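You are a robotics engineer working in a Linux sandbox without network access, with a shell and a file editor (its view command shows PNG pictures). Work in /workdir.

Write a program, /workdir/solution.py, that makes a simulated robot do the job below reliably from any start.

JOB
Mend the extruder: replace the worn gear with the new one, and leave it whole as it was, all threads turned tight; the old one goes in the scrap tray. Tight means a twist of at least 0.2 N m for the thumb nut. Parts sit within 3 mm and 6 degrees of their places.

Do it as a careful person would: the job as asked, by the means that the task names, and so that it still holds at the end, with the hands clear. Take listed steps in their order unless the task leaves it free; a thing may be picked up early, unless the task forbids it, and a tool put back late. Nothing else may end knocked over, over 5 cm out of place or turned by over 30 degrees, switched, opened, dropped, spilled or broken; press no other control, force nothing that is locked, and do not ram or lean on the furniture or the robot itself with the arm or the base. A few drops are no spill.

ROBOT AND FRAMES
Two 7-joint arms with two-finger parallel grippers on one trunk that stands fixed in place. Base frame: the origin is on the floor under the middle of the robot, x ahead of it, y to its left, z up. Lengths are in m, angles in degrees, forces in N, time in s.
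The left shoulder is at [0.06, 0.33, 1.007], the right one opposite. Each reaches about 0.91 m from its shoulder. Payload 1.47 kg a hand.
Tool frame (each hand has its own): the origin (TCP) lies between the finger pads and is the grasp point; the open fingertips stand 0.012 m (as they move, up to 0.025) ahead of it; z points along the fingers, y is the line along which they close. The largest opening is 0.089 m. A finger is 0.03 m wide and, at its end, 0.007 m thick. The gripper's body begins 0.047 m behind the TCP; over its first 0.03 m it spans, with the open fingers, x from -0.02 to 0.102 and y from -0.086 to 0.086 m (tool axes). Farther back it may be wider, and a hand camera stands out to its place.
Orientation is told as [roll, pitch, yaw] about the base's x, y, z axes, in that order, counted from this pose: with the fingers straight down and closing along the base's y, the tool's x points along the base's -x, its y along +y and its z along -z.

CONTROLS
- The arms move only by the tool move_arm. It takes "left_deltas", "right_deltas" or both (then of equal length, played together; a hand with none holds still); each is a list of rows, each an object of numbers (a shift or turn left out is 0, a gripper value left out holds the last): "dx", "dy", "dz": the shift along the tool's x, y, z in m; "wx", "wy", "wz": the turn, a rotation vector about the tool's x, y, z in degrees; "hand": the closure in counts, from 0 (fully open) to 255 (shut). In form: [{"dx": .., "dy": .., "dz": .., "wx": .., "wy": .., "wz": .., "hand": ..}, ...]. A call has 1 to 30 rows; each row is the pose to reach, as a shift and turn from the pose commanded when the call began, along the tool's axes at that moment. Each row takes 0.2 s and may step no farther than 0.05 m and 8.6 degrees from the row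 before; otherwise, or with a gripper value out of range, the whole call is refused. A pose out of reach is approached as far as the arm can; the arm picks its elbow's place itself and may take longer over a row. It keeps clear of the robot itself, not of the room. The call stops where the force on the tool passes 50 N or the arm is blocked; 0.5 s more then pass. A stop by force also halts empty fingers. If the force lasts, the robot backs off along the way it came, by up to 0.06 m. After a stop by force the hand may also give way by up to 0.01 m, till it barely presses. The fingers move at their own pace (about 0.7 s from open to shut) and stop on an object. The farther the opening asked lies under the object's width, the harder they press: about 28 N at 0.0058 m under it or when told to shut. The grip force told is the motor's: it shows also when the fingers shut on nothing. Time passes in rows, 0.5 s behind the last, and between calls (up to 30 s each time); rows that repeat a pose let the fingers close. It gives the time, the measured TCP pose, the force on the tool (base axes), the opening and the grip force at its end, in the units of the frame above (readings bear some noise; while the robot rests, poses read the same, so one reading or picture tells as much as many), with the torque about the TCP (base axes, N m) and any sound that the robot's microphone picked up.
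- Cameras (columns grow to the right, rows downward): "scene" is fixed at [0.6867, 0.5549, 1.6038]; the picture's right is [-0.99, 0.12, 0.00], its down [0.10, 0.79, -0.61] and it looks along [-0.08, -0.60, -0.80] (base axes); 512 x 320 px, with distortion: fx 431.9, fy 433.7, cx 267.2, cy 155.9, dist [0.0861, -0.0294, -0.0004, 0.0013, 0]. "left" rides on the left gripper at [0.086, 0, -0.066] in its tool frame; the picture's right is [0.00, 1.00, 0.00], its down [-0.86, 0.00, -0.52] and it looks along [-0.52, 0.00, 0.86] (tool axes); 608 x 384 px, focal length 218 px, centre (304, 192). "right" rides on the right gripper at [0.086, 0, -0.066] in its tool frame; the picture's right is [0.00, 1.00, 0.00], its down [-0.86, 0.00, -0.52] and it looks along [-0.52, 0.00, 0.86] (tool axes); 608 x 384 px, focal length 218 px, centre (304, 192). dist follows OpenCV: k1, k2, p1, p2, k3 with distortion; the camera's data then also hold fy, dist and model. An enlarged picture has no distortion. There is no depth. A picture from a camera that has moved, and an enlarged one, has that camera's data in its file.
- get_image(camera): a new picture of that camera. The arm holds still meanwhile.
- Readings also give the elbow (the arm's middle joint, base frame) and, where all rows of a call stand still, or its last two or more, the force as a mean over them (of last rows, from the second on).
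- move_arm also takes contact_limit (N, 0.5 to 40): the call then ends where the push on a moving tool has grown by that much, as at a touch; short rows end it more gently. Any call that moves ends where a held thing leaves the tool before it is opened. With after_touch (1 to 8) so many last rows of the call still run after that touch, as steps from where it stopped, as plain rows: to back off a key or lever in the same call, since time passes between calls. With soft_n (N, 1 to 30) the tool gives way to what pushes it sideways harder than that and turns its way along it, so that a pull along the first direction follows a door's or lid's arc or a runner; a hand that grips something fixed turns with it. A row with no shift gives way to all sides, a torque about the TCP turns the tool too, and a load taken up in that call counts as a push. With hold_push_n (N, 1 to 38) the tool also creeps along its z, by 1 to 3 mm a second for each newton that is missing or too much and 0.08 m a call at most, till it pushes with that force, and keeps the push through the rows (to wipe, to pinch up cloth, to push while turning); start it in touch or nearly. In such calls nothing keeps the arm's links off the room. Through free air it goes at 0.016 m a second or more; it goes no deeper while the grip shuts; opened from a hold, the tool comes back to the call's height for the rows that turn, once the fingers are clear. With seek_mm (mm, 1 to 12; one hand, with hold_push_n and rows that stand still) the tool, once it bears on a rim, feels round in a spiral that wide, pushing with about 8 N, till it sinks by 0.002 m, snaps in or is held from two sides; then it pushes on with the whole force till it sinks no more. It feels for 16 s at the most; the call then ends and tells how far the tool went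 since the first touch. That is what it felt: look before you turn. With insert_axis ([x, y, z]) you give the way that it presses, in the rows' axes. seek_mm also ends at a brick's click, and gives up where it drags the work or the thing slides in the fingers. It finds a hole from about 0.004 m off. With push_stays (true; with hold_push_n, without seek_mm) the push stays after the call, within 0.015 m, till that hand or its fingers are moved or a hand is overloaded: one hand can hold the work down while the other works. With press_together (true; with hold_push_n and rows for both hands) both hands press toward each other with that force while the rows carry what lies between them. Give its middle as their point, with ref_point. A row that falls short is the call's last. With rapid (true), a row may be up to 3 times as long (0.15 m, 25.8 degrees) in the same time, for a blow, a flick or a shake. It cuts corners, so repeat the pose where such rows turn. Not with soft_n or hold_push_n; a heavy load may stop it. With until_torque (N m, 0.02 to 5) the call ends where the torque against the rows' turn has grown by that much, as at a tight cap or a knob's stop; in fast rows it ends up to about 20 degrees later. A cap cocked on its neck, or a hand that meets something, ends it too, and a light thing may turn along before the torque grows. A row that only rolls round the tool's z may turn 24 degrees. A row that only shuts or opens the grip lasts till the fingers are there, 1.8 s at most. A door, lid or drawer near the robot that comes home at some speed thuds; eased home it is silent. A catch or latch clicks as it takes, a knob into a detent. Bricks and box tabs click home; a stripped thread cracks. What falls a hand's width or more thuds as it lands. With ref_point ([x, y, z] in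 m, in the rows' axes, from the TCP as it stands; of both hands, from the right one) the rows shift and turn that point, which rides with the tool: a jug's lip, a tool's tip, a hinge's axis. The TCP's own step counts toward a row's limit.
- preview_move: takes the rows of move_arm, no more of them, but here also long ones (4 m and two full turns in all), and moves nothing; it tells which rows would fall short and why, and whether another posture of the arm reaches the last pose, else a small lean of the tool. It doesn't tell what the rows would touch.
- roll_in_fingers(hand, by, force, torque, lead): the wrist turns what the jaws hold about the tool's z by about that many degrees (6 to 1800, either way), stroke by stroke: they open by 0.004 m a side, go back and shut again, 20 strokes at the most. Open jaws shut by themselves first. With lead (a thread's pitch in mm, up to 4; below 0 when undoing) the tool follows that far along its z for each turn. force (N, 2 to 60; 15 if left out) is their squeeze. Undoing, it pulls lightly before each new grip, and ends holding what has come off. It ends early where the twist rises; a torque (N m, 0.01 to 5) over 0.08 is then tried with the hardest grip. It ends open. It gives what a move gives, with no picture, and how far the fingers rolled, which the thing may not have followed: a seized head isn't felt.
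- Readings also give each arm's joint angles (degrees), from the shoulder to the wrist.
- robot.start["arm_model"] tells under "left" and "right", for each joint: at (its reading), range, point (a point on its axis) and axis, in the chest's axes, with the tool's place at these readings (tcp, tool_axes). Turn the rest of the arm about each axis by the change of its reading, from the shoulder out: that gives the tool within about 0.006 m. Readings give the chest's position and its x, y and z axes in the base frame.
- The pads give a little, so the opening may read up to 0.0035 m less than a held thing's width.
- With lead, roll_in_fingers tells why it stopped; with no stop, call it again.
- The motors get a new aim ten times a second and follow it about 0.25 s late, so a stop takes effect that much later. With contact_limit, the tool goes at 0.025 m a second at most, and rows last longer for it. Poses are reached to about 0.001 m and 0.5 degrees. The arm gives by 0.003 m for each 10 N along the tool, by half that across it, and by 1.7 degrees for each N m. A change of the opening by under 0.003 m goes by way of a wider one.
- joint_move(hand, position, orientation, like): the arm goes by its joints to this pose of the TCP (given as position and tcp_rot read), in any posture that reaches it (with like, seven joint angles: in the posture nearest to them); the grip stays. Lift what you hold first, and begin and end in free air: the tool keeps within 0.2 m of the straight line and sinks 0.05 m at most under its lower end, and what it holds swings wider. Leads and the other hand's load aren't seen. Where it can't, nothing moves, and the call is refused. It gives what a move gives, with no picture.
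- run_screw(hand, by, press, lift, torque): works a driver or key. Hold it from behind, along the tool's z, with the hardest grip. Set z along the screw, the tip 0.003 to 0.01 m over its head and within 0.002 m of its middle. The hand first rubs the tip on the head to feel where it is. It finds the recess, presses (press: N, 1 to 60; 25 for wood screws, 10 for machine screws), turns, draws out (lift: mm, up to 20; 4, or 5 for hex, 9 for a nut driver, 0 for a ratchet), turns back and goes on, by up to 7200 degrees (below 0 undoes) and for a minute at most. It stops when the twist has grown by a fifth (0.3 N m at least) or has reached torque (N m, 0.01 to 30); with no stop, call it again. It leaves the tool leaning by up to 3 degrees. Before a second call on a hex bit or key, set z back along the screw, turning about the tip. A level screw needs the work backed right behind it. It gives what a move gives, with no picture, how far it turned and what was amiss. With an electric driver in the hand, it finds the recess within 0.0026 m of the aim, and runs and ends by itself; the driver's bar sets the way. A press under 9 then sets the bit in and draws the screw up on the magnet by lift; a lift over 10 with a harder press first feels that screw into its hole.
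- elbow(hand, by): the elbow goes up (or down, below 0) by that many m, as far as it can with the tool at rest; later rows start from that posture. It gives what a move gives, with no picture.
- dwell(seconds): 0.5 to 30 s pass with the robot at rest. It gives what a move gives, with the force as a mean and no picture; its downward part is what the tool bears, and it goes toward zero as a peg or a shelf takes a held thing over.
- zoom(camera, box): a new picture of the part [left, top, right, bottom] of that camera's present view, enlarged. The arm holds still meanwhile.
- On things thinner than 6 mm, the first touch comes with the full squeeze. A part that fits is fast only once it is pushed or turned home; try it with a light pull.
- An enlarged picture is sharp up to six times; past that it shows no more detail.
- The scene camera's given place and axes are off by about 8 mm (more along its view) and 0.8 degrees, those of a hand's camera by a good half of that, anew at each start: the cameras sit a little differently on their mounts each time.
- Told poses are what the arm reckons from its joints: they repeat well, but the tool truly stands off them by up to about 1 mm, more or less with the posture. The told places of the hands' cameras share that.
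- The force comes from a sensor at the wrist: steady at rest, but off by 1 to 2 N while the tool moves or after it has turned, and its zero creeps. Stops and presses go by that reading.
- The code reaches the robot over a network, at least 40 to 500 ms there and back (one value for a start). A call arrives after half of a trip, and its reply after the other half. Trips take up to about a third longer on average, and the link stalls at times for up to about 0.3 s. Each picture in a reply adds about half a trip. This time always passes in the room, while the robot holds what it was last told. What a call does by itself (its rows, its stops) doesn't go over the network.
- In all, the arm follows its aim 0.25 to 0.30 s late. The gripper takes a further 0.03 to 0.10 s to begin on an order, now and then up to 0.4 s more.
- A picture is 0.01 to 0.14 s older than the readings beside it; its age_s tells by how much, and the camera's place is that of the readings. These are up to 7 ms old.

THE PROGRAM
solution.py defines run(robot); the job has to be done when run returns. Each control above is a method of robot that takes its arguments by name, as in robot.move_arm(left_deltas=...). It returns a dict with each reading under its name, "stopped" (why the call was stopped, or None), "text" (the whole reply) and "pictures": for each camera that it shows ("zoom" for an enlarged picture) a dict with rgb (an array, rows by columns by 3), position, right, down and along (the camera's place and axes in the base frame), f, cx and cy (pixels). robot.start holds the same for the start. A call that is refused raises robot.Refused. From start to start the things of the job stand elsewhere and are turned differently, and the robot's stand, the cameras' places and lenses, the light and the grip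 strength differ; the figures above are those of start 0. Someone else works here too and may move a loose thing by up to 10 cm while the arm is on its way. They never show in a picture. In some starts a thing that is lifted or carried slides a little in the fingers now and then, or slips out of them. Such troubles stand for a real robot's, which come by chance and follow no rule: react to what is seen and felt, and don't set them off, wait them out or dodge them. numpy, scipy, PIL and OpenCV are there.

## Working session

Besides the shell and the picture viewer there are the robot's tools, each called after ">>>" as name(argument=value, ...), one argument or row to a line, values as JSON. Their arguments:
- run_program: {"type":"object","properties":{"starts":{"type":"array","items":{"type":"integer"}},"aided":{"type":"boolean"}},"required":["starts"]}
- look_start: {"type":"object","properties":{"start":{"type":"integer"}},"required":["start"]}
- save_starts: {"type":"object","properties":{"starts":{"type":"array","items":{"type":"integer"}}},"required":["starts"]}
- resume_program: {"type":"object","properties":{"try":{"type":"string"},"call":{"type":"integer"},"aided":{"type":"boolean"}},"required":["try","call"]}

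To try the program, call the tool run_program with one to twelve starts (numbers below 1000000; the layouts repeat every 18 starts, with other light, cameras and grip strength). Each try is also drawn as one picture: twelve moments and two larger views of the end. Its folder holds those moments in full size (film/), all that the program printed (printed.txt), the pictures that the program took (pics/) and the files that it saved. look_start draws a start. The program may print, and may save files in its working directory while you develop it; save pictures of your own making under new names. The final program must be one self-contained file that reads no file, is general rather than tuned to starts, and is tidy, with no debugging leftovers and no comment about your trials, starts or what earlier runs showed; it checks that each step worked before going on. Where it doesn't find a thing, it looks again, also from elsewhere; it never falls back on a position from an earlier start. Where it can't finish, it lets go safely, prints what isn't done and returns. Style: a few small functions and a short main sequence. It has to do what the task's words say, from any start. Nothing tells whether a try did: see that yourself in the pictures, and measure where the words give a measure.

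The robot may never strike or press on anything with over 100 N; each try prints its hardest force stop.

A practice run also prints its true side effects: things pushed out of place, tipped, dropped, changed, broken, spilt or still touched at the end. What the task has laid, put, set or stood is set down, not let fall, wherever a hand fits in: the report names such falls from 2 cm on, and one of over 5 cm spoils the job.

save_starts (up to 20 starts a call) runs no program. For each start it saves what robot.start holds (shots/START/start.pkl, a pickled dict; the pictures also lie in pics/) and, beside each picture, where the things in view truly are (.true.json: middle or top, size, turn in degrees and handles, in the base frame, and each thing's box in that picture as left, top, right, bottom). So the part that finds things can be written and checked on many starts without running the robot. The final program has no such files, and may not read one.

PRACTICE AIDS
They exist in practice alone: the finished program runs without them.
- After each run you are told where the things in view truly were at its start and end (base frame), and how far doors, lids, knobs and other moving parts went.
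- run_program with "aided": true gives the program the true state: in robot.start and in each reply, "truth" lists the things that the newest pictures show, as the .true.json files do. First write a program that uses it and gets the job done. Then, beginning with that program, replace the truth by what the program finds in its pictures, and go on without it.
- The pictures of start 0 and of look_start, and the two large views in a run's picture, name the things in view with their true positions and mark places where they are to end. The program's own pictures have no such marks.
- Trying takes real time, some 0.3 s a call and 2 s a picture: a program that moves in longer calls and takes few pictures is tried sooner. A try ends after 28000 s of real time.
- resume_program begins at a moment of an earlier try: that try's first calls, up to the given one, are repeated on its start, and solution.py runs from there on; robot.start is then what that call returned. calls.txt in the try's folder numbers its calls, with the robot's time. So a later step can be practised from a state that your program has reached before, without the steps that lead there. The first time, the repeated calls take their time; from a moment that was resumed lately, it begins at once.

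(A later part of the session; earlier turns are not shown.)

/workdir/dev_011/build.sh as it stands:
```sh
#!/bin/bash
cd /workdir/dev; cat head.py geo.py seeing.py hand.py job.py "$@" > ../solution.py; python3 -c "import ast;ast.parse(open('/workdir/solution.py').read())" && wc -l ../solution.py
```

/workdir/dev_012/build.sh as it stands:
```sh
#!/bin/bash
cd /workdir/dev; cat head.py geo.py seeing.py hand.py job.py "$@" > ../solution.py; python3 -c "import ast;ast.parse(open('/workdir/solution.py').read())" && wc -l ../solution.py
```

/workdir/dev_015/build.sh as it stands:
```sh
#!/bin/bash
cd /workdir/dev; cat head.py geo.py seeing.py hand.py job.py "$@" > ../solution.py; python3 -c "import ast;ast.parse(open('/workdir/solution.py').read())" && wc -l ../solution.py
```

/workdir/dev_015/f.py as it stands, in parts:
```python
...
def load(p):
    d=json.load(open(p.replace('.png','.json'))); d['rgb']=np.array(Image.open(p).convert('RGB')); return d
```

```bash
cd /workdir; cp -r dev dev_018; ./dev/build.sh; python3 -m pyflakes solution.py 2>/dev/null | head; grep -n "truth\|open(\|TEST\|debug" solution.py | head; cat ov.py; cat big.py; cat lg.sh
```

```text
1425 ../solution.py
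import re,sys
for run in sys.argv[1:]:
    print('==',run); n=0; last=None; rep=0
    for l in open(f'/workdir/runs/{run}/log.txt'):
        m=re.match(r'\s*(?:FIT )?#(\d+)',l)
        if m: n=int(m.group(1)); continue
        if l.startswith('TROUBLE'):
            head=l[8:].split(' newg(')[0].split(' gear([')[0][:48]
            key={'thumb':'thumb','cover':' gear ?','worn':'worn ?','new':'newg'}
            t=[re.search(v+r'\(\[[^)]*\)',l) for k,v in key.items() if k in head]
            s=head.replace('the ','')+' '+' '.join(re.sub(r'\b0\.','.',x.group(0)) for x in t if x)
        elif l.startswith('TEST'): s=re.sub(r'\s+',' ',l.strip())[5:].replace(', ',',').replace('[0.','[.').replace(',0.',',.')
        elif l.startswith(('Traceback','  File')) or 'Error' in l: s=l.strip()
        else: continue
        if s==last: rep+=1; continue
        if rep: print(f'   x{rep+1}')
        rep=0; last=s; print(n,s)
    if rep: print(f'   x{rep+1}')
import re,sys,numpy as np
for run in sys.argv[1:]:
    for l in open(f'/workdir/runs/{run}/log.txt'):
        m=re.match(r'\s+#(\d+) t\S+ (\S+) .* F\[([^\]]*)\]',l)
        if m:
            F=np.array(eval('['+m.group(3)+']'))
            if 'force' in l.split('STOP')[-1][:200] and 'STOP' in l and 'asked' not in l or 'blocked' in l or (np.linalg.norm(F)>11 and not re.search('twist_home|turn_nut|undo_nut',m.group(2))) or '!' in l:
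                print(run[4:],m.group(1),m.group(2),F.round(),re.sub(r'\s+',' ',l.split('gap')[1])[:110])
#!/bin/bash
# usage: lg.sh run [from_call] [to_call]
python3 - "$@" <<'PY'
import re,sys
run=sys.argv[1]; a=int(sys.argv[2]) if len(sys.argv)>2 else 0; b=int(sys.argv[3]) if len(sys.argv)>3 else 10**9
n=0; best=None
def flush():
    global best
    if best: print(best[1])
    best=None
R=lambda m:'['+' '.join('%d'%round(float(x)) for x in re.findall(r'-?[\d.]+',m.group(0)))+']'
for l in open(f'/workdir/runs/{run}/log.txt'):
    l=l.rstrip('\n'); m=re.match(r'\s*(?:FIT )?#(\d+)',l)
    if m:
        k=int(m.group(1))
        if k!=n: flush()
        n=k
    if not a<=n<=b or l.startswith('Mishap'): continue
    if l.startswith('TROUBLE'): flush(); print(l.split(' newg(')[0][:80]); continue
    if l.startswith('  #'):
        l=l.replace('_dropping_play<','').replace('feel<','')
        l=re.sub(r' t\d+ (\w+(<\w+)?)\S* n\d+ h\d* *(\{.*?\})?',r' \1',l)
        l=re.sub(r'(?<= [prF])\[[^\]]*\]',R,l).replace(' F[0 0 0]',''); l=re.sub(r' Mz\S+','',l)
    for p,r in (('stopped in row','row'),(r'the force on the tool changed by as much as was asked.*','touch'),(r' cpu .*',''),(r'\((left|right) hand\)',''),(r'!(left|right) hand out of reach, approached as far as the arm can:','!OOR'),(r' moved \[[^\]]*\]',''),(r'(?<=\w)<\S+(?= share)',''),(r'\s+',' '),(r', ',','),(r'\[ ','['),(r'\b0\.','.'),('; the commanded pose.*','')):
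        l=re.sub(p,r,l)
    if l.startswith('FIT'):
        s=float(re.search(r'share (\S+)',l).group(1))
        if not best or s>best[0]: best=(s,l[4:].replace('share ',''))
    else:
        flush(); print(l[:170].strip())
flush()
PY
```

>>> run_program(
  starts=[200,201,202,203,204,205,206,207,208,209,210,211],
  aided=false,
)

```text
start 200: the program ran to its end; ended at 432 s after 253 calls; force stops 0; side effects: none; picture: runs/018_start200/film.png
truly, at the start (base frame, m): new gear middle [0.709, -0.049, 0.75], turned -84.0 degrees; gear cover middle [0.607, 0.058, 0.826], turned -135.0 degrees; thumb nut middle [0.636, 0.063, 0.837], turned -135.0 degrees; worn gear middle [0.607, 0.058, 0.81], turned -135.0 degrees; scrap tray top [0.532, -0.059, 0.744], turned -135.0 degrees; scrap tray middle [0.532, -0.059, 0.749], turned -135.0 degrees; extruder middle [0.607, 0.058, 0.788], turned -135.0 degrees; spares tray middle [0.723, 0.132, 0.745], turned -135.0 degrees
truly, at the end (base frame, m): new gear middle [0.607, 0.058, 0.81], turned 121.0 degrees; gear cover middle [0.608, 0.058, 0.826], turned -135.0 degrees; thumb nut middle [0.636, 0.063, 0.837], turned 156.0 degrees; worn gear middle [0.531, -0.06, 0.754], turned -134.0 degrees; scrap tray top [0.532, -0.059, 0.744], turned -135.0 degrees; extruder middle [0.607, 0.058, 0.788], turned -135.0 degrees; spares tray middle [0.723, 0.132, 0.745], turned -135.0 degrees; scrap tray middle [0.532, -0.059, 0.749], turned -135.0 degrees; extruder leaflet middle [0.82, -0.147, 0.873], turned -136.0 degrees; folded blue t-shirt middle [0.787, 0.345, 0.771], turned -134.0 degrees; folded blue t-shirt middle [0.796, 0.342, 0.75], turned -136.0 degrees
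Mishap: the cover did not go down onto its seat.
The extruder is mended.

start 201: the program ran to its end; ended at 460 s after 274 calls; force stops 0; side effects: none; picture: runs/018_start201/film.png
truly, at the start (base frame, m): new gear middle [0.762, 0.076, 0.754], turned 39.0 degrees; gear cover middle [0.642, 0.022, 0.826], turned -135.0 degrees; thumb nut middle [0.671, 0.027, 0.837], turned -135.0 degrees; worn gear middle [0.642, 0.022, 0.81], turned -135.0 degrees; scrap tray top [0.568, -0.094, 0.744], turned -135.0 degrees; scrap tray middle [0.568, -0.094, 0.749], turned -135.0 degrees; extruder middle [0.642, 0.022, 0.788], turned -135.0 degrees; extruder leaflet middle [0.809, -0.141, 0.873], turned -139.0 degrees
truly, at the end (base frame, m): new gear middle [0.643, 0.025, 0.81], turned -124.0 degrees; gear cover middle [0.643, 0.025, 0.826], turned -133.0 degrees; thumb nut middle [0.671, 0.031, 0.837], turned 150.0 degrees; worn gear middle [0.569, -0.093, 0.754], turned -141.0 degrees; scrap tray top [0.568, -0.094, 0.744], turned -135.0 degrees; extruder middle [0.642, 0.025, 0.788], turned -133.0 degrees; spares tray middle [0.74, 0.117, 0.745], turned -115.0 degrees; extruder leaflet middle [0.809, -0.141, 0.873], turned -139.0 degrees; scrap tray middle [0.568, -0.094, 0.749], turned -135.0 degrees; folded blue t-shirt middle [0.822, 0.309, 0.771], turned -134.0 degrees; folded blue t-shirt middle [0.832, 0.306, 0.75], turned -136.0 degrees
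Mishap: the thumb nut did not come away.
Mishap: the thumb nut did not come away.
The extruder is mended.

start 202: the program ran to its end; ended at 474 s after 252 calls; force stops 0; side effects: none; picture: runs/018_start202/film.png
truly, at the start (base frame, m): new gear middle [0.587, 0.177, 0.75], turned -71.0 degrees; gear cover middle [0.607, 0.058, 0.826], turned -135.0 degrees; thumb nut middle [0.636, 0.063, 0.837], turned -135.0 degrees; worn gear middle [0.607, 0.058, 0.81], turned -135.0 degrees; scrap tray top [0.532, -0.059, 0.744], turned -135.0 degrees; scrap tray middle [0.532, -0.059, 0.749], turned -135.0 degrees; extruder middle [0.607, 0.058, 0.788], turned -135.0 degrees; extruder leaflet middle [0.795, -0.082, 0.873], turned -128.0 degrees
truly, at the end (base frame, m): new gear middle [0.607, 0.058, 0.81], turned -95.0 degrees; gear cover middle [0.607, 0.057, 0.826], turned -135.0 degrees; thumb nut middle [0.636, 0.063, 0.837], turned -17.0 degrees; worn gear middle [0.53, -0.06, 0.754], turned -141.0 degrees; scrap tray top [0.532, -0.059, 0.744], turned -135.0 degrees; extruder middle [0.607, 0.058, 0.788], turned -135.0 degrees; extruder leaflet middle [0.795, -0.082, 0.873], turned -128.0 degrees; spares tray middle [0.723, 0.132, 0.745], turned -135.0 degrees; scrap tray middle [0.532, -0.059, 0.749], turned -135.0 degrees; folded blue t-shirt middle [0.787, 0.345, 0.771], turned -134.0 degrees; folded blue t-shirt middle [0.796, 0.342, 0.75], turned -136.0 degrees
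The extruder is mended.

start 203: the program ran to its end; ended at 464 s after 254 calls; force stops 0; side effects: none; picture: runs/018_start203/film.png
truly, at the start (base frame, m): new gear middle [0.671, 0.066, 0.754], turned 93.0 degrees; gear cover middle [0.642, -0.048, 0.826], turned -135.0 degrees; thumb nut middle [0.671, -0.043, 0.837], turned -135.0 degrees; worn gear middle [0.642, -0.048, 0.81], turned -135.0 degrees; scrap tray top [0.568, -0.165, 0.744], turned -135.0 degrees; scrap tray middle [0.568, -0.165, 0.749], turned -135.0 degrees; extruder middle [0.642, -0.048, 0.788], turned -135.0 degrees; extruder leaflet middle [0.864, -0.164, 0.873], turned -129.0 degrees; spares tray middle [0.701, 0.074, 0.745], turned -116.0 degrees
truly, at the end (base frame, m): new gear middle [0.643, -0.048, 0.81], turned 38.0 degrees; gear cover middle [0.643, -0.048, 0.826], turned -135.0 degrees; thumb nut middle [0.671, -0.043, 0.837], turned -165.0 degrees; worn gear middle [0.567, -0.164, 0.754], turned -142.0 degrees; scrap tray top [0.568, -0.165, 0.744], turned -135.0 degrees; extruder middle [0.642, -0.048, 0.788], turned -135.0 degrees; spares tray middle [0.701, 0.074, 0.745], turned -116.0 degrees; extruder leaflet middle [0.864, -0.164, 0.873], turned -129.0 degrees; scrap tray middle [0.568, -0.165, 0.749], turned -135.0 degrees; folded blue t-shirt middle [0.822, 0.239, 0.771], turned -134.0 degrees; folded blue t-shirt middle [0.832, 0.236, 0.75], turned -136.0 degrees
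The extruder is mended.

start 204: the program ran to its end; ended at 485 s after 252 calls; force stops 0; side effects: none; picture: runs/018_start204/film.png
truly, at the start (base frame, m): new gear middle [0.635, 0.111, 0.754], turned 148.0 degrees; gear cover middle [0.571, -0.048, 0.826], turned -135.0 degrees; thumb nut middle [0.6, -0.043, 0.837], turned -135.0 degrees; worn gear middle [0.571, -0.048, 0.81], turned -135.0 degrees; scrap tray top [0.497, -0.165, 0.744], turned -135.0 degrees; scrap tray middle [0.497, -0.165, 0.749], turned -135.0 degrees; extruder middle [0.571, -0.048, 0.788], turned -135.0 degrees; spares tray middle [0.639, 0.067, 0.745], turned -138.0 degrees; extruder leaflet middle [0.762, -0.181, 0.873], turned -135.0 degrees; folded blue t-shirt middle [0.752, 0.239, 0.771], turned -134.0 degrees; folded blue t-shirt middle [0.761, 0.236, 0.75], turned -136.0 degrees
truly, at the end (base frame, m): new gear middle [0.572, -0.048, 0.81], turned 123.0 degrees; gear cover middle [0.572, -0.049, 0.826], turned -135.0 degrees; thumb nut middle [0.601, -0.043, 0.837], turned -43.0 degrees; worn gear middle [0.497, -0.164, 0.754], turned -149.0 degrees; scrap tray top [0.497, -0.165, 0.744], turned -135.0 degrees; extruder middle [0.572, -0.048, 0.788], turned -135.0 degrees; extruder leaflet middle [0.762, -0.181, 0.873], turned -135.0 degrees; spares tray middle [0.639, 0.067, 0.745], turned -138.0 degrees; scrap tray middle [0.497, -0.165, 0.749], turned -135.0 degrees; folded blue t-shirt middle [0.752, 0.239, 0.771], turned -134.0 degrees; folded blue t-shirt middle [0.761, 0.236, 0.75], turned -136.0 degrees
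The extruder is mended.

start 205: the program ran to its end; ended at 575 s after 302 calls; force stops 0; side effects: none; picture: runs/018_start205/film.png
truly, at the start (base frame, m): new gear middle [0.522, 0.076, 0.75], turned 84.0 degrees; gear cover middle [0.438, 0.07, 0.826], turned -90.0 degrees; thumb nut middle [0.455, 0.094, 0.837], turned -90.0 degrees; worn gear middle [0.438, 0.07, 0.81], turned -90.0 degrees; scrap tray top [0.468, -0.065, 0.744], turned -90.0 degrees; scrap tray middle [0.468, -0.065, 0.749], turned -90.0 degrees; extruder middle [0.438, 0.07, 0.788], turned -90.0 degrees; spares tray middle [0.468, 0.205, 0.745], turned -90.0 degrees; extruder leaflet middle [0.704, 0.087, 0.873], turned -78.0 degrees; folded blue t-shirt middle [0.362, 0.4, 0.771], turned -89.0 degrees; folded blue t-shirt middle [0.371, 0.405, 0.75], turned -91.0 degrees
truly, at the end (base frame, m): new gear middle [0.438, 0.071, 0.81], turned 64.0 degrees; gear cover middle [0.439, 0.071, 0.826], turned -90.0 degrees; thumb nut middle [0.455, 0.095, 0.837], turned -49.0 degrees; worn gear middle [0.469, -0.064, 0.754], turned -99.0 degrees; scrap tray top [0.468, -0.065, 0.744], turned -90.0 degrees; extruder middle [0.438, 0.071, 0.788], turned -90.0 degrees; spares tray middle [0.468, 0.205, 0.745], turned -90.0 degrees; scrap tray middle [0.468, -0.065, 0.749], turned -90.0 degrees; extruder leaflet middle [0.704, 0.087, 0.873], turned -78.0 degrees; folded blue t-shirt middle [0.362, 0.4, 0.771], turned -89.0 degrees; folded blue t-shirt middle [0.371, 0.405, 0.75], turned -91.0 degrees
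Mishap: the cover has slipped out of the fingers.
Mishap: the fingers met something at the cover.
Mishap: the fingers met something at the cover.
The extruder is mended.

start 206: the program ran to its end; ended at 460 s after 250 calls; force stops 0; side effects: none; picture: runs/018_start206/film.png
truly, at the start (base frame, m): new gear middle [0.613, 0.13, 0.75], turned -24.0 degrees; gear cover middle [0.642, 0.022, 0.826], turned -135.0 degrees; thumb nut middle [0.671, 0.027, 0.837], turned -135.0 degrees; worn gear middle [0.642, 0.022, 0.81], turned -135.0 degrees; scrap tray top [0.568, -0.094, 0.744], turned -135.0 degrees; scrap tray middle [0.568, -0.094, 0.749], turned -135.0 degrees; extruder middle [0.642, 0.022, 0.788], turned -135.0 degrees; spares tray middle [0.759, 0.097, 0.745], turned -135.0 degrees
truly, at the end (base frame, m): new gear middle [0.643, 0.022, 0.81], turned 141.0 degrees; gear cover middle [0.643, 0.023, 0.826], turned -135.0 degrees; thumb nut middle [0.671, 0.028, 0.837], turned 147.0 degrees; worn gear middle [0.568, -0.094, 0.754], turned -140.0 degrees; scrap tray top [0.568, -0.094, 0.744], turned -135.0 degrees; extruder middle [0.642, 0.023, 0.788], turned -135.0 degrees; extruder leaflet middle [0.837, -0.099, 0.873], turned -131.0 degrees; spares tray middle [0.759, 0.097, 0.745], turned -135.0 degrees; scrap tray middle [0.568, -0.094, 0.749], turned -135.0 degrees; folded blue t-shirt middle [0.822, 0.309, 0.771], turned -134.0 degrees; folded blue t-shirt middle [0.832, 0.306, 0.75], turned -136.0 degrees
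The extruder is mended.

start 207: the program ran to its end; ended at 696 s after 299 calls; force stops 0; side effects: none; picture: runs/018_start207/film.png
truly, at the start (base frame, m): new gear middle [0.392, 0.019, 0.75], turned -80.0 degrees; gear cover middle [0.536, -0.013, 0.826], turned -135.0 degrees; thumb nut middle [0.565, -0.008, 0.837], turned -135.0 degrees; worn gear middle [0.536, -0.013, 0.81], turned -135.0 degrees; scrap tray top [0.462, -0.129, 0.744], turned -135.0 degrees; scrap tray middle [0.462, -0.129, 0.749], turned -135.0 degrees; extruder middle [0.536, -0.013, 0.788], turned -135.0 degrees; extruder leaflet middle [0.742, -0.148, 0.873], turned -141.0 degrees; spares tray middle [0.653, 0.061, 0.745], turned -135.0 degrees
truly, at the end (base frame, m): new gear middle [0.537, -0.012, 0.81], turned -106.0 degrees; gear cover middle [0.536, -0.013, 0.826], turned -135.0 degrees; thumb nut middle [0.565, -0.007, 0.837], turned 137.0 degrees; worn gear middle [0.465, -0.126, 0.754], turned -133.0 degrees; scrap tray top [0.462, -0.129, 0.744], turned -135.0 degrees; extruder middle [0.536, -0.013, 0.788], turned -135.0 degrees; spares tray middle [0.653, 0.061, 0.745], turned -135.0 degrees; extruder leaflet middle [0.742, -0.148, 0.873], turned -141.0 degrees; scrap tray middle [0.462, -0.129, 0.749], turned -135.0 degrees; folded blue t-shirt middle [0.716, 0.274, 0.771], turned -134.0 degrees; folded blue t-shirt middle [0.726, 0.271, 0.75], turned -136.0 degrees
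Mishap: the cover has slipped out of the fingers.
Mishap: the thumb nut has slipped out of the fingers.
The extruder is mended.

start 208: the program ran to its end; ended at 775 s after 350 calls; force stops 0; side effects: none; picture: runs/018_start208/film.png
truly, at the start (base frame, m): new gear middle [0.532, 0.074, 0.75], turned -103.0 degrees; gear cover middle [0.438, 0.07, 0.826], turned -90.0 degrees; thumb nut middle [0.455, 0.094, 0.837], turned -90.0 degrees; worn gear middle [0.438, 0.07, 0.81], turned -90.0 degrees; scrap tray top [0.468, -0.065, 0.744], turned -90.0 degrees; scrap tray middle [0.468, -0.065, 0.749], turned -90.0 degrees; extruder middle [0.438, 0.07, 0.788], turned -90.0 degrees; spares tray middle [0.468, 0.205, 0.745], turned -90.0 degrees; extruder leaflet middle [0.727, 0.096, 0.873], turned -86.0 degrees; folded blue t-shirt middle [0.363, 0.4, 0.771], turned -89.0 degrees; folded blue t-shirt middle [0.371, 0.405, 0.75], turned -91.0 degrees
truly, at the end (base frame, m): new gear middle [0.439, 0.071, 0.81], turned -113.0 degrees; gear cover middle [0.439, 0.07, 0.826], turned 90.0 degrees; thumb nut middle [0.455, 0.095, 0.837], turned 153.0 degrees; worn gear middle [0.469, -0.064, 0.754], turned -99.0 degrees; scrap tray top [0.468, -0.065, 0.744], turned -90.0 degrees; extruder middle [0.438, 0.071, 0.788], turned -90.0 degrees; spares tray middle [0.468, 0.205, 0.745], turned -90.0 degrees; scrap tray middle [0.468, -0.065, 0.749], turned -90.0 degrees; extruder leaflet middle [0.727, 0.096, 0.873], turned -86.0 degrees; folded blue t-shirt middle [0.363, 0.4, 0.771], turned -89.0 degrees; folded blue t-shirt middle [0.371, 0.405, 0.75], turned -91.0 degrees
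Mishap: the cover has slipped out of the fingers.
Mishap: the cover has slipped out of the fingers.
Mishap: the fingers did not close on the cover.
Mishap: the cover is not where it should be.
The extruder is mended.

start 209: the program ran to its end; ended at 462 s after 263 calls; force stops 0; side effects: none; picture: runs/018_start209/film.png
truly, at the start (base frame, m): new gear middle [0.742, 0.056, 0.75], turned 73.0 degrees; gear cover middle [0.571, 0.023, 0.826], turned -135.0 degrees; thumb nut middle [0.6, 0.027, 0.837], turned -135.0 degrees; worn gear middle [0.571, 0.023, 0.81], turned -135.0 degrees; scrap tray top [0.497, -0.094, 0.744], turned -135.0 degrees; scrap tray middle [0.497, -0.094, 0.749], turned -135.0 degrees; extruder leaflet middle [0.758, -0.131, 0.873], turned -130.0 degrees; extruder middle [0.571, 0.023, 0.788], turned -135.0 degrees
truly, at the end (base frame, m): new gear middle [0.572, 0.023, 0.81], turned -112.0 degrees; gear cover middle [0.572, 0.023, 0.826], turned -135.0 degrees; thumb nut middle [0.601, 0.028, 0.837], turned 141.0 degrees; worn gear middle [0.498, -0.096, 0.754], turned -130.0 degrees; scrap tray top [0.497, -0.094, 0.744], turned -135.0 degrees; extruder middle [0.572, 0.023, 0.788], turned -135.0 degrees; spares tray middle [0.688, 0.095, 0.745], turned -135.0 degrees; extruder leaflet middle [0.758, -0.131, 0.873], turned -130.0 degrees; scrap tray middle [0.497, -0.094, 0.749], turned -135.0 degrees; folded blue t-shirt middle [0.752, 0.309, 0.771], turned -134.0 degrees; folded blue t-shirt middle [0.761, 0.306, 0.75], turned -136.0 degrees
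The extruder is mended.

start 210: the program ran to its end; ended at 478 s after 261 calls; force stops 0; side effects: none; picture: runs/018_start210/film.png
truly, at the start (base frame, m): new gear middle [0.427, 0.138, 0.754], turned 90.0 degrees; gear cover middle [0.488, 0.02, 0.826], turned -90.0 degrees; thumb nut middle [0.505, 0.044, 0.837], turned -90.0 degrees; worn gear middle [0.488, 0.02, 0.81], turned -90.0 degrees; scrap tray top [0.518, -0.115, 0.744], turned -90.0 degrees; folded blue t-shirt middle [0.412, 0.35, 0.771], turned -89.0 degrees; scrap tray middle [0.518, -0.115, 0.749], turned -90.0 degrees; spares tray middle [0.452, 0.156, 0.745], turned -81.0 degrees; extruder middle [0.488, 0.02, 0.788], turned -90.0 degrees; folded blue t-shirt middle [0.421, 0.355, 0.75], turned -91.0 degrees; extruder leaflet middle [0.743, 0.077, 0.873], turned -103.0 degrees
truly, at the end (base frame, m): new gear middle [0.489, 0.02, 0.81], turned 80.0 degrees; gear cover middle [0.489, 0.021, 0.826], turned -90.0 degrees; thumb nut middle [0.505, 0.044, 0.837], turned -110.0 degrees; worn gear middle [0.519, -0.114, 0.754], turned -106.0 degrees; scrap tray top [0.518, -0.115, 0.744], turned -90.0 degrees; extruder middle [0.488, 0.02, 0.788], turned -90.0 degrees; spares tray middle [0.453, 0.156, 0.745], turned -81.0 degrees; extruder leaflet middle [0.743, 0.077, 0.873], turned -103.0 degrees; scrap tray middle [0.518, -0.115, 0.749], turned -90.0 degrees; folded blue t-shirt middle [0.412, 0.35, 0.771], turned -89.0 degrees; folded blue t-shirt middle [0.421, 0.355, 0.75], turned -91.0 degrees
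Mishap: the thumb nut is not where it should be.
The extruder is mended.

start 211: the program ran to its end; ended at 509 s after 251 calls; force stops 0; side effects: none; picture: runs/018_start211/film.png
truly, at the start (base frame, m): new gear middle [0.581, 0.156, 0.754], turned 149.0 degrees; gear cover middle [0.536, -0.013, 0.826], turned -135.0 degrees; thumb nut middle [0.565, -0.008, 0.837], turned -135.0 degrees; worn gear middle [0.536, -0.013, 0.81], turned -135.0 degrees; scrap tray top [0.462, -0.129, 0.744], turned -135.0 degrees; scrap tray middle [0.462, -0.129, 0.749], turned -135.0 degrees; extruder middle [0.536, -0.013, 0.788], turned -135.0 degrees; extruder leaflet middle [0.745, -0.154, 0.873], turned -146.0 degrees; spares tray middle [0.603, 0.13, 0.745], turned -139.0 degrees; folded blue t-shirt middle [0.716, 0.274, 0.771], turned -134.0 degrees
truly, at the end (base frame, m): new gear middle [0.536, -0.012, 0.81], turned 124.0 degrees; gear cover middle [0.536, -0.012, 0.826], turned -135.0 degrees; thumb nut middle [0.565, -0.007, 0.837], turned -32.0 degrees; worn gear middle [0.461, -0.129, 0.754], turned -149.0 degrees; scrap tray top [0.462, -0.13, 0.744], turned -135.0 degrees; extruder middle [0.536, -0.012, 0.788], turned -134.0 degrees; extruder leaflet middle [0.745, -0.154, 0.873], turned -146.0 degrees; spares tray middle [0.604, 0.13, 0.745], turned -139.0 degrees; scrap tray middle [0.462, -0.13, 0.749], turned -135.0 degrees; folded blue t-shirt middle [0.716, 0.274, 0.771], turned -134.0 degrees; folded blue t-shirt middle [0.726, 0.271, 0.75], turned -136.0 degrees
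The extruder is mended.
```

```bash
cd /workdir; ls runs/018_start208 runs/018_start208/film; ls runs/018_start208/pics | wc -l; python3 - <<'E'
import json,glob
f=sorted(glob.glob('/workdir/shots/0/pics/*.true.json'))
print(f)
d=json.load(open(f[-1])); print(json.dumps(d)[:2500])
E
```

```text
runs/018_start208:
calls.txt
film
film.png
pics
printed.txt
solution.py

runs/018_start208/film:
00_0s.png
01_30s.png
02_67s.png
03_92s.png
04_130s.png
05_168s.png
06_238s.png
07_295s.png
08_427s.png
09_533s.png
10_701s.png
11_775s.png
198
['/workdir/shots/0/pics/000_left.true.json', '/workdir/shots/0/pics/000_right.true.json', '/workdir/shots/0/pics/000_scene.true.json']
{"time_s": 0.0, "things": [{"name": "new gear", "centre": [0.71, 0.143, 0.75], "size": [0.02, 0.02, 0.02], "yaw": 166.0, "tilt": 0, "foot_top_z": [0.74, 0.76], "box": [228, 238, 237, 251]}, {"name": "gear cover", "centre": [0.677, 0.058, 0.826], "size": [0.068, 0.052, 0.008], "yaw": -135.0, "tilt": 0, "foot_top_z": [0.822, 0.83], "box": [223, 175, 261, 208]}, {"name": "thumb nut", "centre": [0.706, 0.063, 0.837], "size": [0.026, 0.026, 0.014], "yaw": -135.0, "tilt": 0, "foot_top_z": [0.83, 0.844], "box": [222, 184, 234, 196]}, {"name": "worn gear", "centre": [0.677, 0.058, 0.81], "size": [0.02, 0.02, 0.02], "yaw": -135.0, "tilt": 0, "foot_top_z": [0.8, 0.82], "box": [238, 188, 248, 200]}, {"name": "scrap tray", "top": [0.603, -0.059, 0.744], "size": [0.074, 0.098], "yaw": -135.0}, {"name": "scrap tray", "centre": [0.603, -0.059, 0.749], "size": [0.085, 0.11, 0.018], "yaw": -135.0, "tilt": 0, "foot_top_z": [0.74, 0.758], "box": [243, 141, 297, 187]}]}
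```

View /workdir/runs/018_start208/film.png

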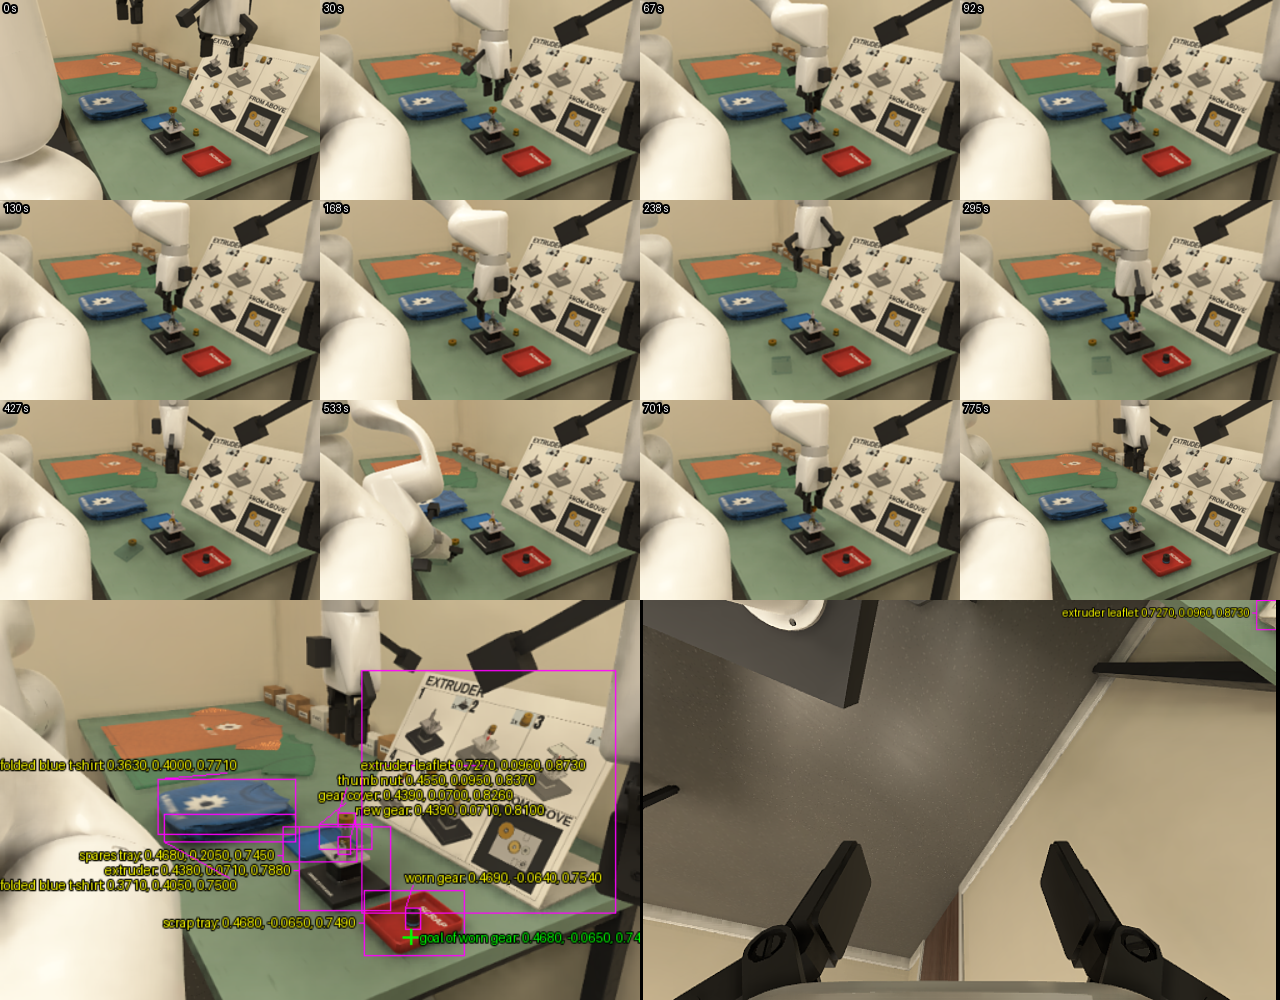

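```bash
cd /workdir; head -c 600 runs/018_start208/calls.txt; echo; sed -n 100,135p runs/018_start202/calls.txt | cut -c1-150; ls runs/018_start202/pics | head -70 | tr '\n' ' '; cat sheet.py | head -20
```

```text
1 2.0 s joint_move
2 3.5 s joint_move
3 4.9 s move_arm
4 5.1 s zoom
5 6.5 s move_arm
6 9.0 s move_arm
7 9.1 s get_image
8 10.2 s move_arm
9 13.5 s move_arm
10 13.6 s get_image
11 13.9 s zoom
12 21.8 s get_image
13 22.8 s move_arm
14 24.6 s move_arm
15 24.8 s get_image
16 25.2 s zoom
17 26.7 s move_arm
18 30.4 s move_arm
19 30.6 s zoom
20 31.5 s zoom
21 33.4 s move_arm
22 34.5 s move_arm
23 34.6 s zoom
24 35.7 s zoom
25 38.7 s move_arm
26 41.2 s move_arm
27 42.3 s move_arm
28 43.2 s move_arm
29 43.3 s zoom
30 45.1 s move_arm
31 46.6 s move_arm
32 47.4 s move_arm
33 50.1 s move_arm
34 51.0 s mov
100 180.2 s move_arm
101 181.9 s move_arm
102 183.2 s move_arm
103 184.6 s move_arm
104 184.8 s zoom
105 194.1 s move_arm
106 199.9 s move_arm
107 201.2 s move_arm
108 201.5 s get_image
109 202.8 s move_arm
110 204.9 s move_arm
111 206.0 s move_arm
112 206.2 s zoom
113 207.4 s zoom
114 210.1 s move_arm
115 212.6 s move_arm
116 214.2 s move_arm
117 216.5 s move_arm
118 216.8 s zoom
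119 220.8 s move_arm
120 221.1 s get_image
121 221.5 s zoom
122 224.6 s move_arm
123 226.2 s move_arm
124 227.6 s move_arm
125 229.0 s move_arm
126 229.2 s zoom
127 231.8 s move_arm
128 234.1 s move_arm
129 237.6 s move_arm
130 237.9 s zoom
131 241.5 s move_arm
132 244.0 s move_arm
133 245.4 s move_arm
134 247.7 s move_arm
135 248.0 s zoom
000_left.json 000_left.png 000_right.json 000_right.png 000_scene.json 000_scene.png 005_zoom.json 005_zoom.png 008_left.json 008_left.png 009_zoom.json 009_zoom.png 011_left.json 011_left.png 015_left.json 015_left.png 016_zoom.json 016_zoom.png 020_zoom.json 020_zoom.png 021_zoom.json 021_zoom.png 024_zoom.json 024_zoom.png 025_zoom.json 025_zoom.png 032_zoom.json 032_zoom.png 043_zoom.json 043_zoom.png 052_zoom.json 052_zoom.png 060_zoom.json 060_zoom.png 067_zoom.json 067_zoom.png 075_zoom.json 075_zoom.png 083_zoom.json 083_zoom.png 093_zoom.json 093_zoom.png 101_zoom.json 101_zoom.png 103_left.json 103_left.png 104_zoom.json 104_zoom.png 110_zoom.json 110_zoom.png 114_zoom.json 114_zoom.png 115_zoom.json 115_zoom.png 121_zoom.json 121_zoom.png 123_left.json 123_left.png 124_zoom.json 124_zoom.png 130_zoom.json 130_zoom.png 135_left.json 135_left.png 140_zoom.json 140_zoom.png 141_zoom.json 141_zoom.png 147_zoom.json 147_zoom.png import sys
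from PIL import Image, ImageDraw
def sheet(files,out,cols=3,scale=1.0,labels=None):
    ims=[Image.open(f).convert('RGB') for f in files]
    w=int(max(i.width for i in ims)*scale);h=int(max(i.height for i in ims)*scale)
    rows=(len(ims)+cols-1)//cols
    S=Image.new('RGB',(w*cols,h*rows))
    for k,i in enumerate(ims):
        i=i.resize((int(i.width*scale),int(i.height*scale)),Image.LANCZOS)
        ImageDraw.Draw(i).text((3,3),labels[k] if labels else files[k][-40:],fill=(255,255,0))
        S.paste(i,((k%cols)*w,(k//cols)*h))
    S.save(out)
if __name__=='__main__':
    sheet(sys.argv[4:],sys.argv[1],int(sys.argv[2]),float(sys.argv[3]))
```

```bash
cd /workdir; cat dev/dbg.py; cat dev/x2.py; for r in runs/011_* runs/017_*; do echo -n "$r: "; grep -a "TEST\|TRUTH\|END" $r/log.txt | tail -1 | cut -c1-200; echo; done | grep -v '^$' | head -30
```

```text
# ================================================================ logging (development only)
import time as _time, traceback as _tb, pickle as _pickle
np.set_printoptions(precision=1, suppress=True, linewidth=200)
_S = {"n": 0, "truth": {}, "side": "left", "t": 0, "at": None, "fits": []}
_NAMES = {id(NUT): "nut", id(COVER): "cover", id(GEAR): "gear", id(BANDED_GEAR): "worn", id(EXTRUDER): "extruder"}


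class _Logged:
    def __init__(self, robot):
        self._r, self.start, self.Refused = robot, robot.start, robot.Refused

    def __getattr__(self, name):
        def call(**kw):
            r = getattr(self._r, name)(**kw)
            _S["n"] += 1
            for t in r.get("truth", []) or []:
                if "centre" in t: _S["truth"][t["name"]] = (t["centre"], t["yaw"], t["tilt"])
            side = kw.get("hand") or ("left" if "left_deltas" in kw else "right" if "right_deltas" in kw else _S["side"])
            if name in ("zoom", "get_image"):
                return r
            _S["side"], _S["t"] = side, r["time"]
            g = lambda k: r[side + "_" + k]
            rows = kw.get(side + "_deltas", [{}]); last = rows[-1]
            opts = {k: v for k, v in kw.items() if "deltas" not in k and k not in ("like", "hand", "position", "orientation")}
            who = "<".join(f.name for f in _tb.extract_stack()[-2:-8:-1] if f.name not in ("play", "follow", "move", "<lambda>", "run", "_run", "wrapped"))
            print(f"  #{_S['n']} t{r['time']:.0f} {who[:34]} n{len(rows)} h{rows[0].get('hand','')} {opts or ''} p{np.array(g('position'))*1000} r{g('tcp_rot')} F{g('contact_force')} Mz{g('moment')[2]} gap{g('finger_gap')*1000:.1f}"
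                  + (f" STOP {r['stopped'][:130]}" if r["stopped"] else "")
                  + "".join(" !" + l[:150] for l in r["text"].split("\n") if "reach" in l or "sound" in l.lower() or "heard" in l or "microphone" in l))
            return r
        return call


_locate = locate
def locate(view, shape, T, reach, depth, freedom, turns=(np.eye(4),)):
    t0 = _time.process_time()
    R, share = _locate(view, shape, T, reach, depth, freedom, turns)
    name = _NAMES.get(id(shape), "fingers")
    who = "<".join(f.name for f in _tb.extract_stack()[-2:-6:-1] if f.name not in ("measure", "wrapped", "recognise"))
    key = {"nut": ["thumb nut"], "cover": ["gear cover"], "gear": ["new gear"], "worn": ["worn gear"], "extruder": ["extruder"]}.get(name, [])
    true = [_S["truth"][k] for k in key if k in _S["truth"]]
    true = min(true, key=lambda t: np.linalg.norm(np.array(t[0]) - R[:3, 3])) if true else None
    H = inv(_S['hand'].at) @ R
    txt = f"FIT #{_S['n']} {name} {who} share {share:.2f} at {R[:3,3]*1000} yaw {yaw_of(R):.1f} lean {lean_of(R):.1f} moved {(R-T)[:3,3]*1000} intool {H[:3,3]*1000}"
    print(txt, f"true {true}" if true else "", f"cpu {_time.process_time()-t0:.1f} bias {_S['hand'].bias*1000}")
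    if not _S["fits"] or _S["fits"][-1]["n"] != _S["n"] or _S["fits"][-1]["share"] < share: _S["fits"].append(dict(n=_S["n"], name=name, who=who, camera=view.camera, tool=_S['hand'].at, at=_S["at"], f=view.f, centre=view.centre, guess=T, R=R, share=share, reach=reach, depth=depth,
                           freedom=freedom, turns=turns, gap=_S["gap"], true=true, others=[(_NAMES.get(id(s), "fingers"), P) for s, P in view.in_the_way],
                           png=cv2.imencode(".png", view.rgb)[1].tobytes()))
    return R, share


_read = Hand.read
def _logged_read(self, reply):
    _read(self, reply); _S["at"], _S["gap"], _S["hand"] = self.at, float(self.gap), self
Hand.read = _logged_read

_init = Trouble.__init__
def _trouble(self, *a):
    if _S.get("cell"): _S.setdefault("maps", {})[_S["n"]] = (_S["cell"].bench.kind.astype(np.uint8), _S["cell"].bench.height, [(p.at, p.seated) for p in _S["cell"].parts], _S["cell"].extruder.at, list(_S["cell"].bumps), _S["cell"].hand and (_S["cell"].hand.side, _S["cell"].hand.aim, _S["cell"].hand.shoulder))
    _init(self, *a); print("TROUBLE", str(a[0])[:90], " ".join(f"{k[:5]}{v}".replace(" ", "") for k, v in _S["truth"].items() if k in ("thumb nut", "gear cover", "new gear", "worn gear", "extruder")))
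Trouble.__init__ = _trouble

_cinit = Cell.__init__
def _cell(self, robot):
    _cinit(self, robot); _S["cell"] = self
Cell.__init__ = _cell

_attempt = attempt
def attempt(cell, step, tries=16):
    def logged(cell):
        try: step(cell)
        except Trouble: raise
        except Exception:
            print("TEST BUG", _tb.format_exc()[-700:].replace("\n", " | ")); raise
    return _attempt(cell, logged, tries)

_run = run
def run(robot):
    import sys as _sys
    _out = _sys.stdout; _sys.stdout = _log = open("log.txt", "w", buffering=1)
    try:
        _run(_Logged(robot))
    except Exception:
        _tb.print_exc(file=_log)
    finally:
        _sys.stdout = _out; _log.close()
        _lines = open("log.txt").read().split("\n")
        for _l in [l for l in _lines if not l.startswith(("  #", "FIT", "TROUBLE")) and l][-3:]: print(_l[:110])
        _pickle.dump(_S["fits"], open("fits.pkl", "wb"))
        _pickle.dump(_S.get("maps", {}), open("maps.pkl", "wb"))
        print("END t", _S["t"], "calls", _S["n"])


# ================================================================ test harness (development only)
import random as _random
_rng, _MODE = _random.Random(), "drop"
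_NUT_F = [disc(13, -7, 2, sides=12), disc(7, 2, 7), disc(3.3, 7, 7.01), disc(3.3, -7.01, -7)]
_GEAR_F = [disc(9, -9.4, 0), disc(8.4, -10, -9.4), disc(10, 0, 10), disc(2.75, 10, 10.01), disc(2.75, -10.01, -10)]
_COVER_F = [block(68, 52, -4, 4, clear=True), disc(3.5, -4, 4, (24, 17), clear=True), disc(3.5, -4, 4, (-24, -17), clear=True)]
_NAMES.update({id(_COVER_F): 'cover', id(_NUT_F): "nut", id(_GEAR_F): "gear"})


def _swap(part, shape, holds):
    part.shape, part.holds = shape, np.array(holds) * MM
    part.corners = np.concatenate([p.starts for p in shape])


def _flip_test(cell):
    for part, F, hf, N, hn in ((cell.cover, _COVER_F, (0, 0), COVER, (0, 0)), (cell.nut, _NUT_F, (-2.5, -2.5), NUT, (2.5, 2.5)), (cell.new_gear, _GEAR_F, (-5, 5), GEAR, (5, -5))):
        print("TEST flipping", part.name)
        _swap(part, F, hf); part.at = part.at @ leaning(180)
        attempt(cell, lambda c: lay_aside(c, part), 4)
        _swap(part, N, hn); part.at = None
        print("TEST righting", part.name, _S["truth"].get({"cover": "gear cover"}.get(part.name, part.name)))
        attempt(cell, lambda c: lay_aside(c, part), 4)
        print("TEST righted", part.name, _S["truth"].get({"cover": "gear cover"}.get(part.name, part.name)))


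def _tight_test(cell):
    approach(cell, cell.nut, heading=315); close_on(cell, cell.nut); cell.hand.rise(-PRESS)
    out = []
    for k in range(30):
        turn_nut(cell, 1.5); out.append(f"{cell.hand.moment[2]:.2f}/{_S['truth']['thumb nut'][1]:.0f}")
        if cell.hand.moment[2] > 0.42: break
    print("TEST twist", " ".join(out[-11:]))
    cell.hand.grip(cell.nut.opening); cell.hand.rise(0.035)


_D = {"cell": None, "due": None, "done": {}, "lateral": False}
_lift = lift
def lift(cell, part):
    _D["cell"], _D["due"] = cell, None
    if _MODE == "drop" and _D["done"].get(part.name, 0) < 1 and _rng.random() < (0.75 if part in (cell.nut, cell.cover) else 0.95):
        _D["lateral"] = _rng.random() < 0.7
        _D["due"] = _S["t"] + _rng.uniform(0, 12)
    return _lift(cell, part)


_play = Hand.play
def _dropping_play(self, steps, gap=None, **options):
    cell = _D["cell"]
    if cell and cell.held and _D["due"] is not None and gap is None and len(steps) > 2:
        sideways = np.linalg.norm((self.aim[:3, :3] @ steps[-1][0])[:2]) > 0.05
        if sideways if _D["lateral"] else _S["t"] + 0.2 * len(steps) + 1 > _D["due"]:
            _D["due"] = None; _D["done"][cell.held.name] = 1
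            k = _rng.randrange(len(steps))
            rows = [dict(zip(("dx", "dy", "dz", "wx", "wy", "wz"), map(float, np.r_[step]))) for step in steps]
            rows[k]["hand"] = int(255 * (1 - (cell.held.width + 0.012) / FULL_GAP))
            print("TEST drop", cell.held.name, "near", carry(self.aim, steps[k][0]) * 1000)
            self.read(self.robot.move_arm(**{f"{self.side}_deltas": rows})); self.aim = self.at
            if self.at[2, 3] < 0.87: _play(self, [(self.at[2, :3] * 0.03, (0, 0, 0))])
            self.grip(0)
            return "the held thing left the tool"
    return _play(self, steps, gap, **options)
Hand.play = _dropping_play

_note = Cell.note
def _logged_note(self, part, at):
    if part.at is None: print("TEST found", part.name, at[:3, 3] * 1000, f"tilt {lean_of(at):.0f}", _S["truth"].get({"cover": "gear cover"}.get(part.name, part.name)))
    _note(self, part, at)
Cell.note = _logged_note

def _fall_test(cell):
    worn, tray = cell.worn_gear, cell.find_tray()
    take(cell, worn)
    cell.travel(shifted(placing(cell, [tray], cell.bench.height + TRAY_FLOOR), 0.06 * UP))
    let_go(cell); worn.at = None


def _again(cell):
    worn, tray = cell.worn_gear, cell.find_tray()
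    take(cell, worn)
    set_down(cell, [tray], cell.bench.height + TRAY_FLOOR, Bench.RED)


_FLIPS = [[0.3956, 0.2398, 1.1087], [0.3817, 0.0882, 1.0918], [0.3405, 0.1949, 1.1089], [0.4284, 0.1764, 1.0041]]
_run2 = run
def run(robot):
    global _MODE
    _rng.seed(int(robot.start["pictures"]["scene"]["rgb"].sum()) + _SEED)
    _which = [k for k, p in enumerate(_FLIPS) if np.allclose(robot.start["left_position"], p, atol=0.0006)]
    if _which and _which[0] < 2:
        _MODE = "fall"
        STEPS[4:] = [("fall test", _fall_test)] + [("again", _again)] * _which[0]
    elif _which:
        _MODE = "flip"
        STEPS.insert(4, ("flip test", _flip_test))
    _run2(robot)
_SEED = 3
_FLIPS = []
attempt.__defaults__ = (10,)
runs/011_start18: 
runs/011_start19: 
runs/011_start20: 
runs/011_start21: 
runs/011_start22: 
runs/011_start23: 
runs/011_start24: 
runs/011_start27: 
runs/011_start29: 
runs/011_start30: 
runs/011_start32: 
runs/011_start33: 
runs/017_start120: TEST found thumb nut [375.6  61.1 750.5] tilt 42 ([0.375, 0.062, 0.75], 77.0, 42)
runs/017_start121: TEST found new gear [579.9 157.6 752.8] tilt 0 ([0.58, 0.157, 0.754], 148.0, 0)
runs/017_start122: TEST found thumb nut [445.5 113.6 747.1] tilt 1 ([0.445, 0.113, 0.747], -160.0, 0)
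runs/017_start123: TEST found cover [468.9 106.8 744.8] tilt 1 ([0.469, 0.104, 0.744], -119.0, 0)
runs/017_start124: TEST found new gear [536.6 -15.2 809.8] tilt 0 ([0.537, -0.013, 0.81], -155.0, 0)
runs/017_start125: TEST found new gear [588.2  57.8 758.7] tilt 95 ([0.589, 0.064, 0.764], -47.0, 95)
runs/017_start126: TEST drop thumb nut near [659.4  72.5 871.6]
runs/017_start127: TEST drop thumb nut near [573.7  62.5 877.7]
runs/017_start128: TEST found cover [532.5 117.5 765.2] tilt 89 ([0.532, 0.117, 0.766], -166.0, 90)
runs/017_start129: TEST found new gear [636.9  34.4 807.9] tilt 95 ([0.637, 0.036, 0.81], 179.0, 95)
runs/017_start130: TEST found thumb nut [533.5 109.1 747. ] tilt 180 ([0.535, 0.108, 0.747], 67.0, 180)
runs/017_start131: TEST found new gear [669.6  60.5 755.5] tilt 1 ([0.671, 0.059, 0.754], 96.0, 0)
```

```bash
cd /workdir; python3 sheet.py /tmp/a.png 2 1.0 runs/018_start202/pics/{114,115,121,124}_zoom.png; python3 - <<'E'
from PIL import Image
import glob
im=Image.open('/workdir/runs/018_start208/film/00_0s.png'); print(im.size)
E
ls runs/018_start208/pics | grep png | tr '\n' ' '
```

```text
(640, 400)
000_left.png 000_right.png 000_scene.png 004_zoom.png 008_left.png 012_left.png 013_zoom.png 014_left.png 018_left.png 019_zoom.png 023_zoom.png 024_zoom.png 027_zoom.png 028_zoom.png 035_zoom.png 047_zoom.png 054_zoom.png 062_zoom.png 070_zoom.png 078_zoom.png 086_zoom.png 096_zoom.png 103_zoom.png 106_left.png 107_zoom.png 112_zoom.png 116_zoom.png 117_zoom.png 123_zoom.png 130_left.png 131_zoom.png 137_zoom.png 143_zoom.png 146_left.png 147_zoom.png 153_zoom.png 156_left.png 160_left.png 164_zoom.png 165_zoom.png 171_zoom.png 173_left.png 174_zoom.png 180_zoom.png 184_zoom.png 190_zoom.png 193_zoom.png 194_zoom.png 197_zoom.png 198_zoom.png 202_zoom.png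 203_zoom.png 208_zoom.png 213_zoom.png 220_left.png 221_zoom.png 222_zoom.png 224_zoom.png 225_zoom.png 227_zoom.png 228_zoom.png 230_zoom.png 234_left.png 235_zoom.png 236_zoom.png 242_zoom.png 253_zoom.png 260_left.png 261_zoom.png 265_zoom.png 271_zoom.png 274_left.png 275_zoom.png 285_left.png 290_zoom.png 294_zoom.png 300_zoom.png 302_zoom.png 303_zoom.png 305_zoom.png 306_zoom.png 310_zoom.png 311_zoom.png 315_zoom.png 321_zoom.png 324_zoom.png 325_zoom.png 327_zoom.png 328_zoom.png 329_zoom.png 340_zoom.png 346_zoom.png 352_zoom.png 358_zoom.png 365_zoom.png 371_zoom.png 384_zoom.png 397_zoom.png 398_zoom.png 
```

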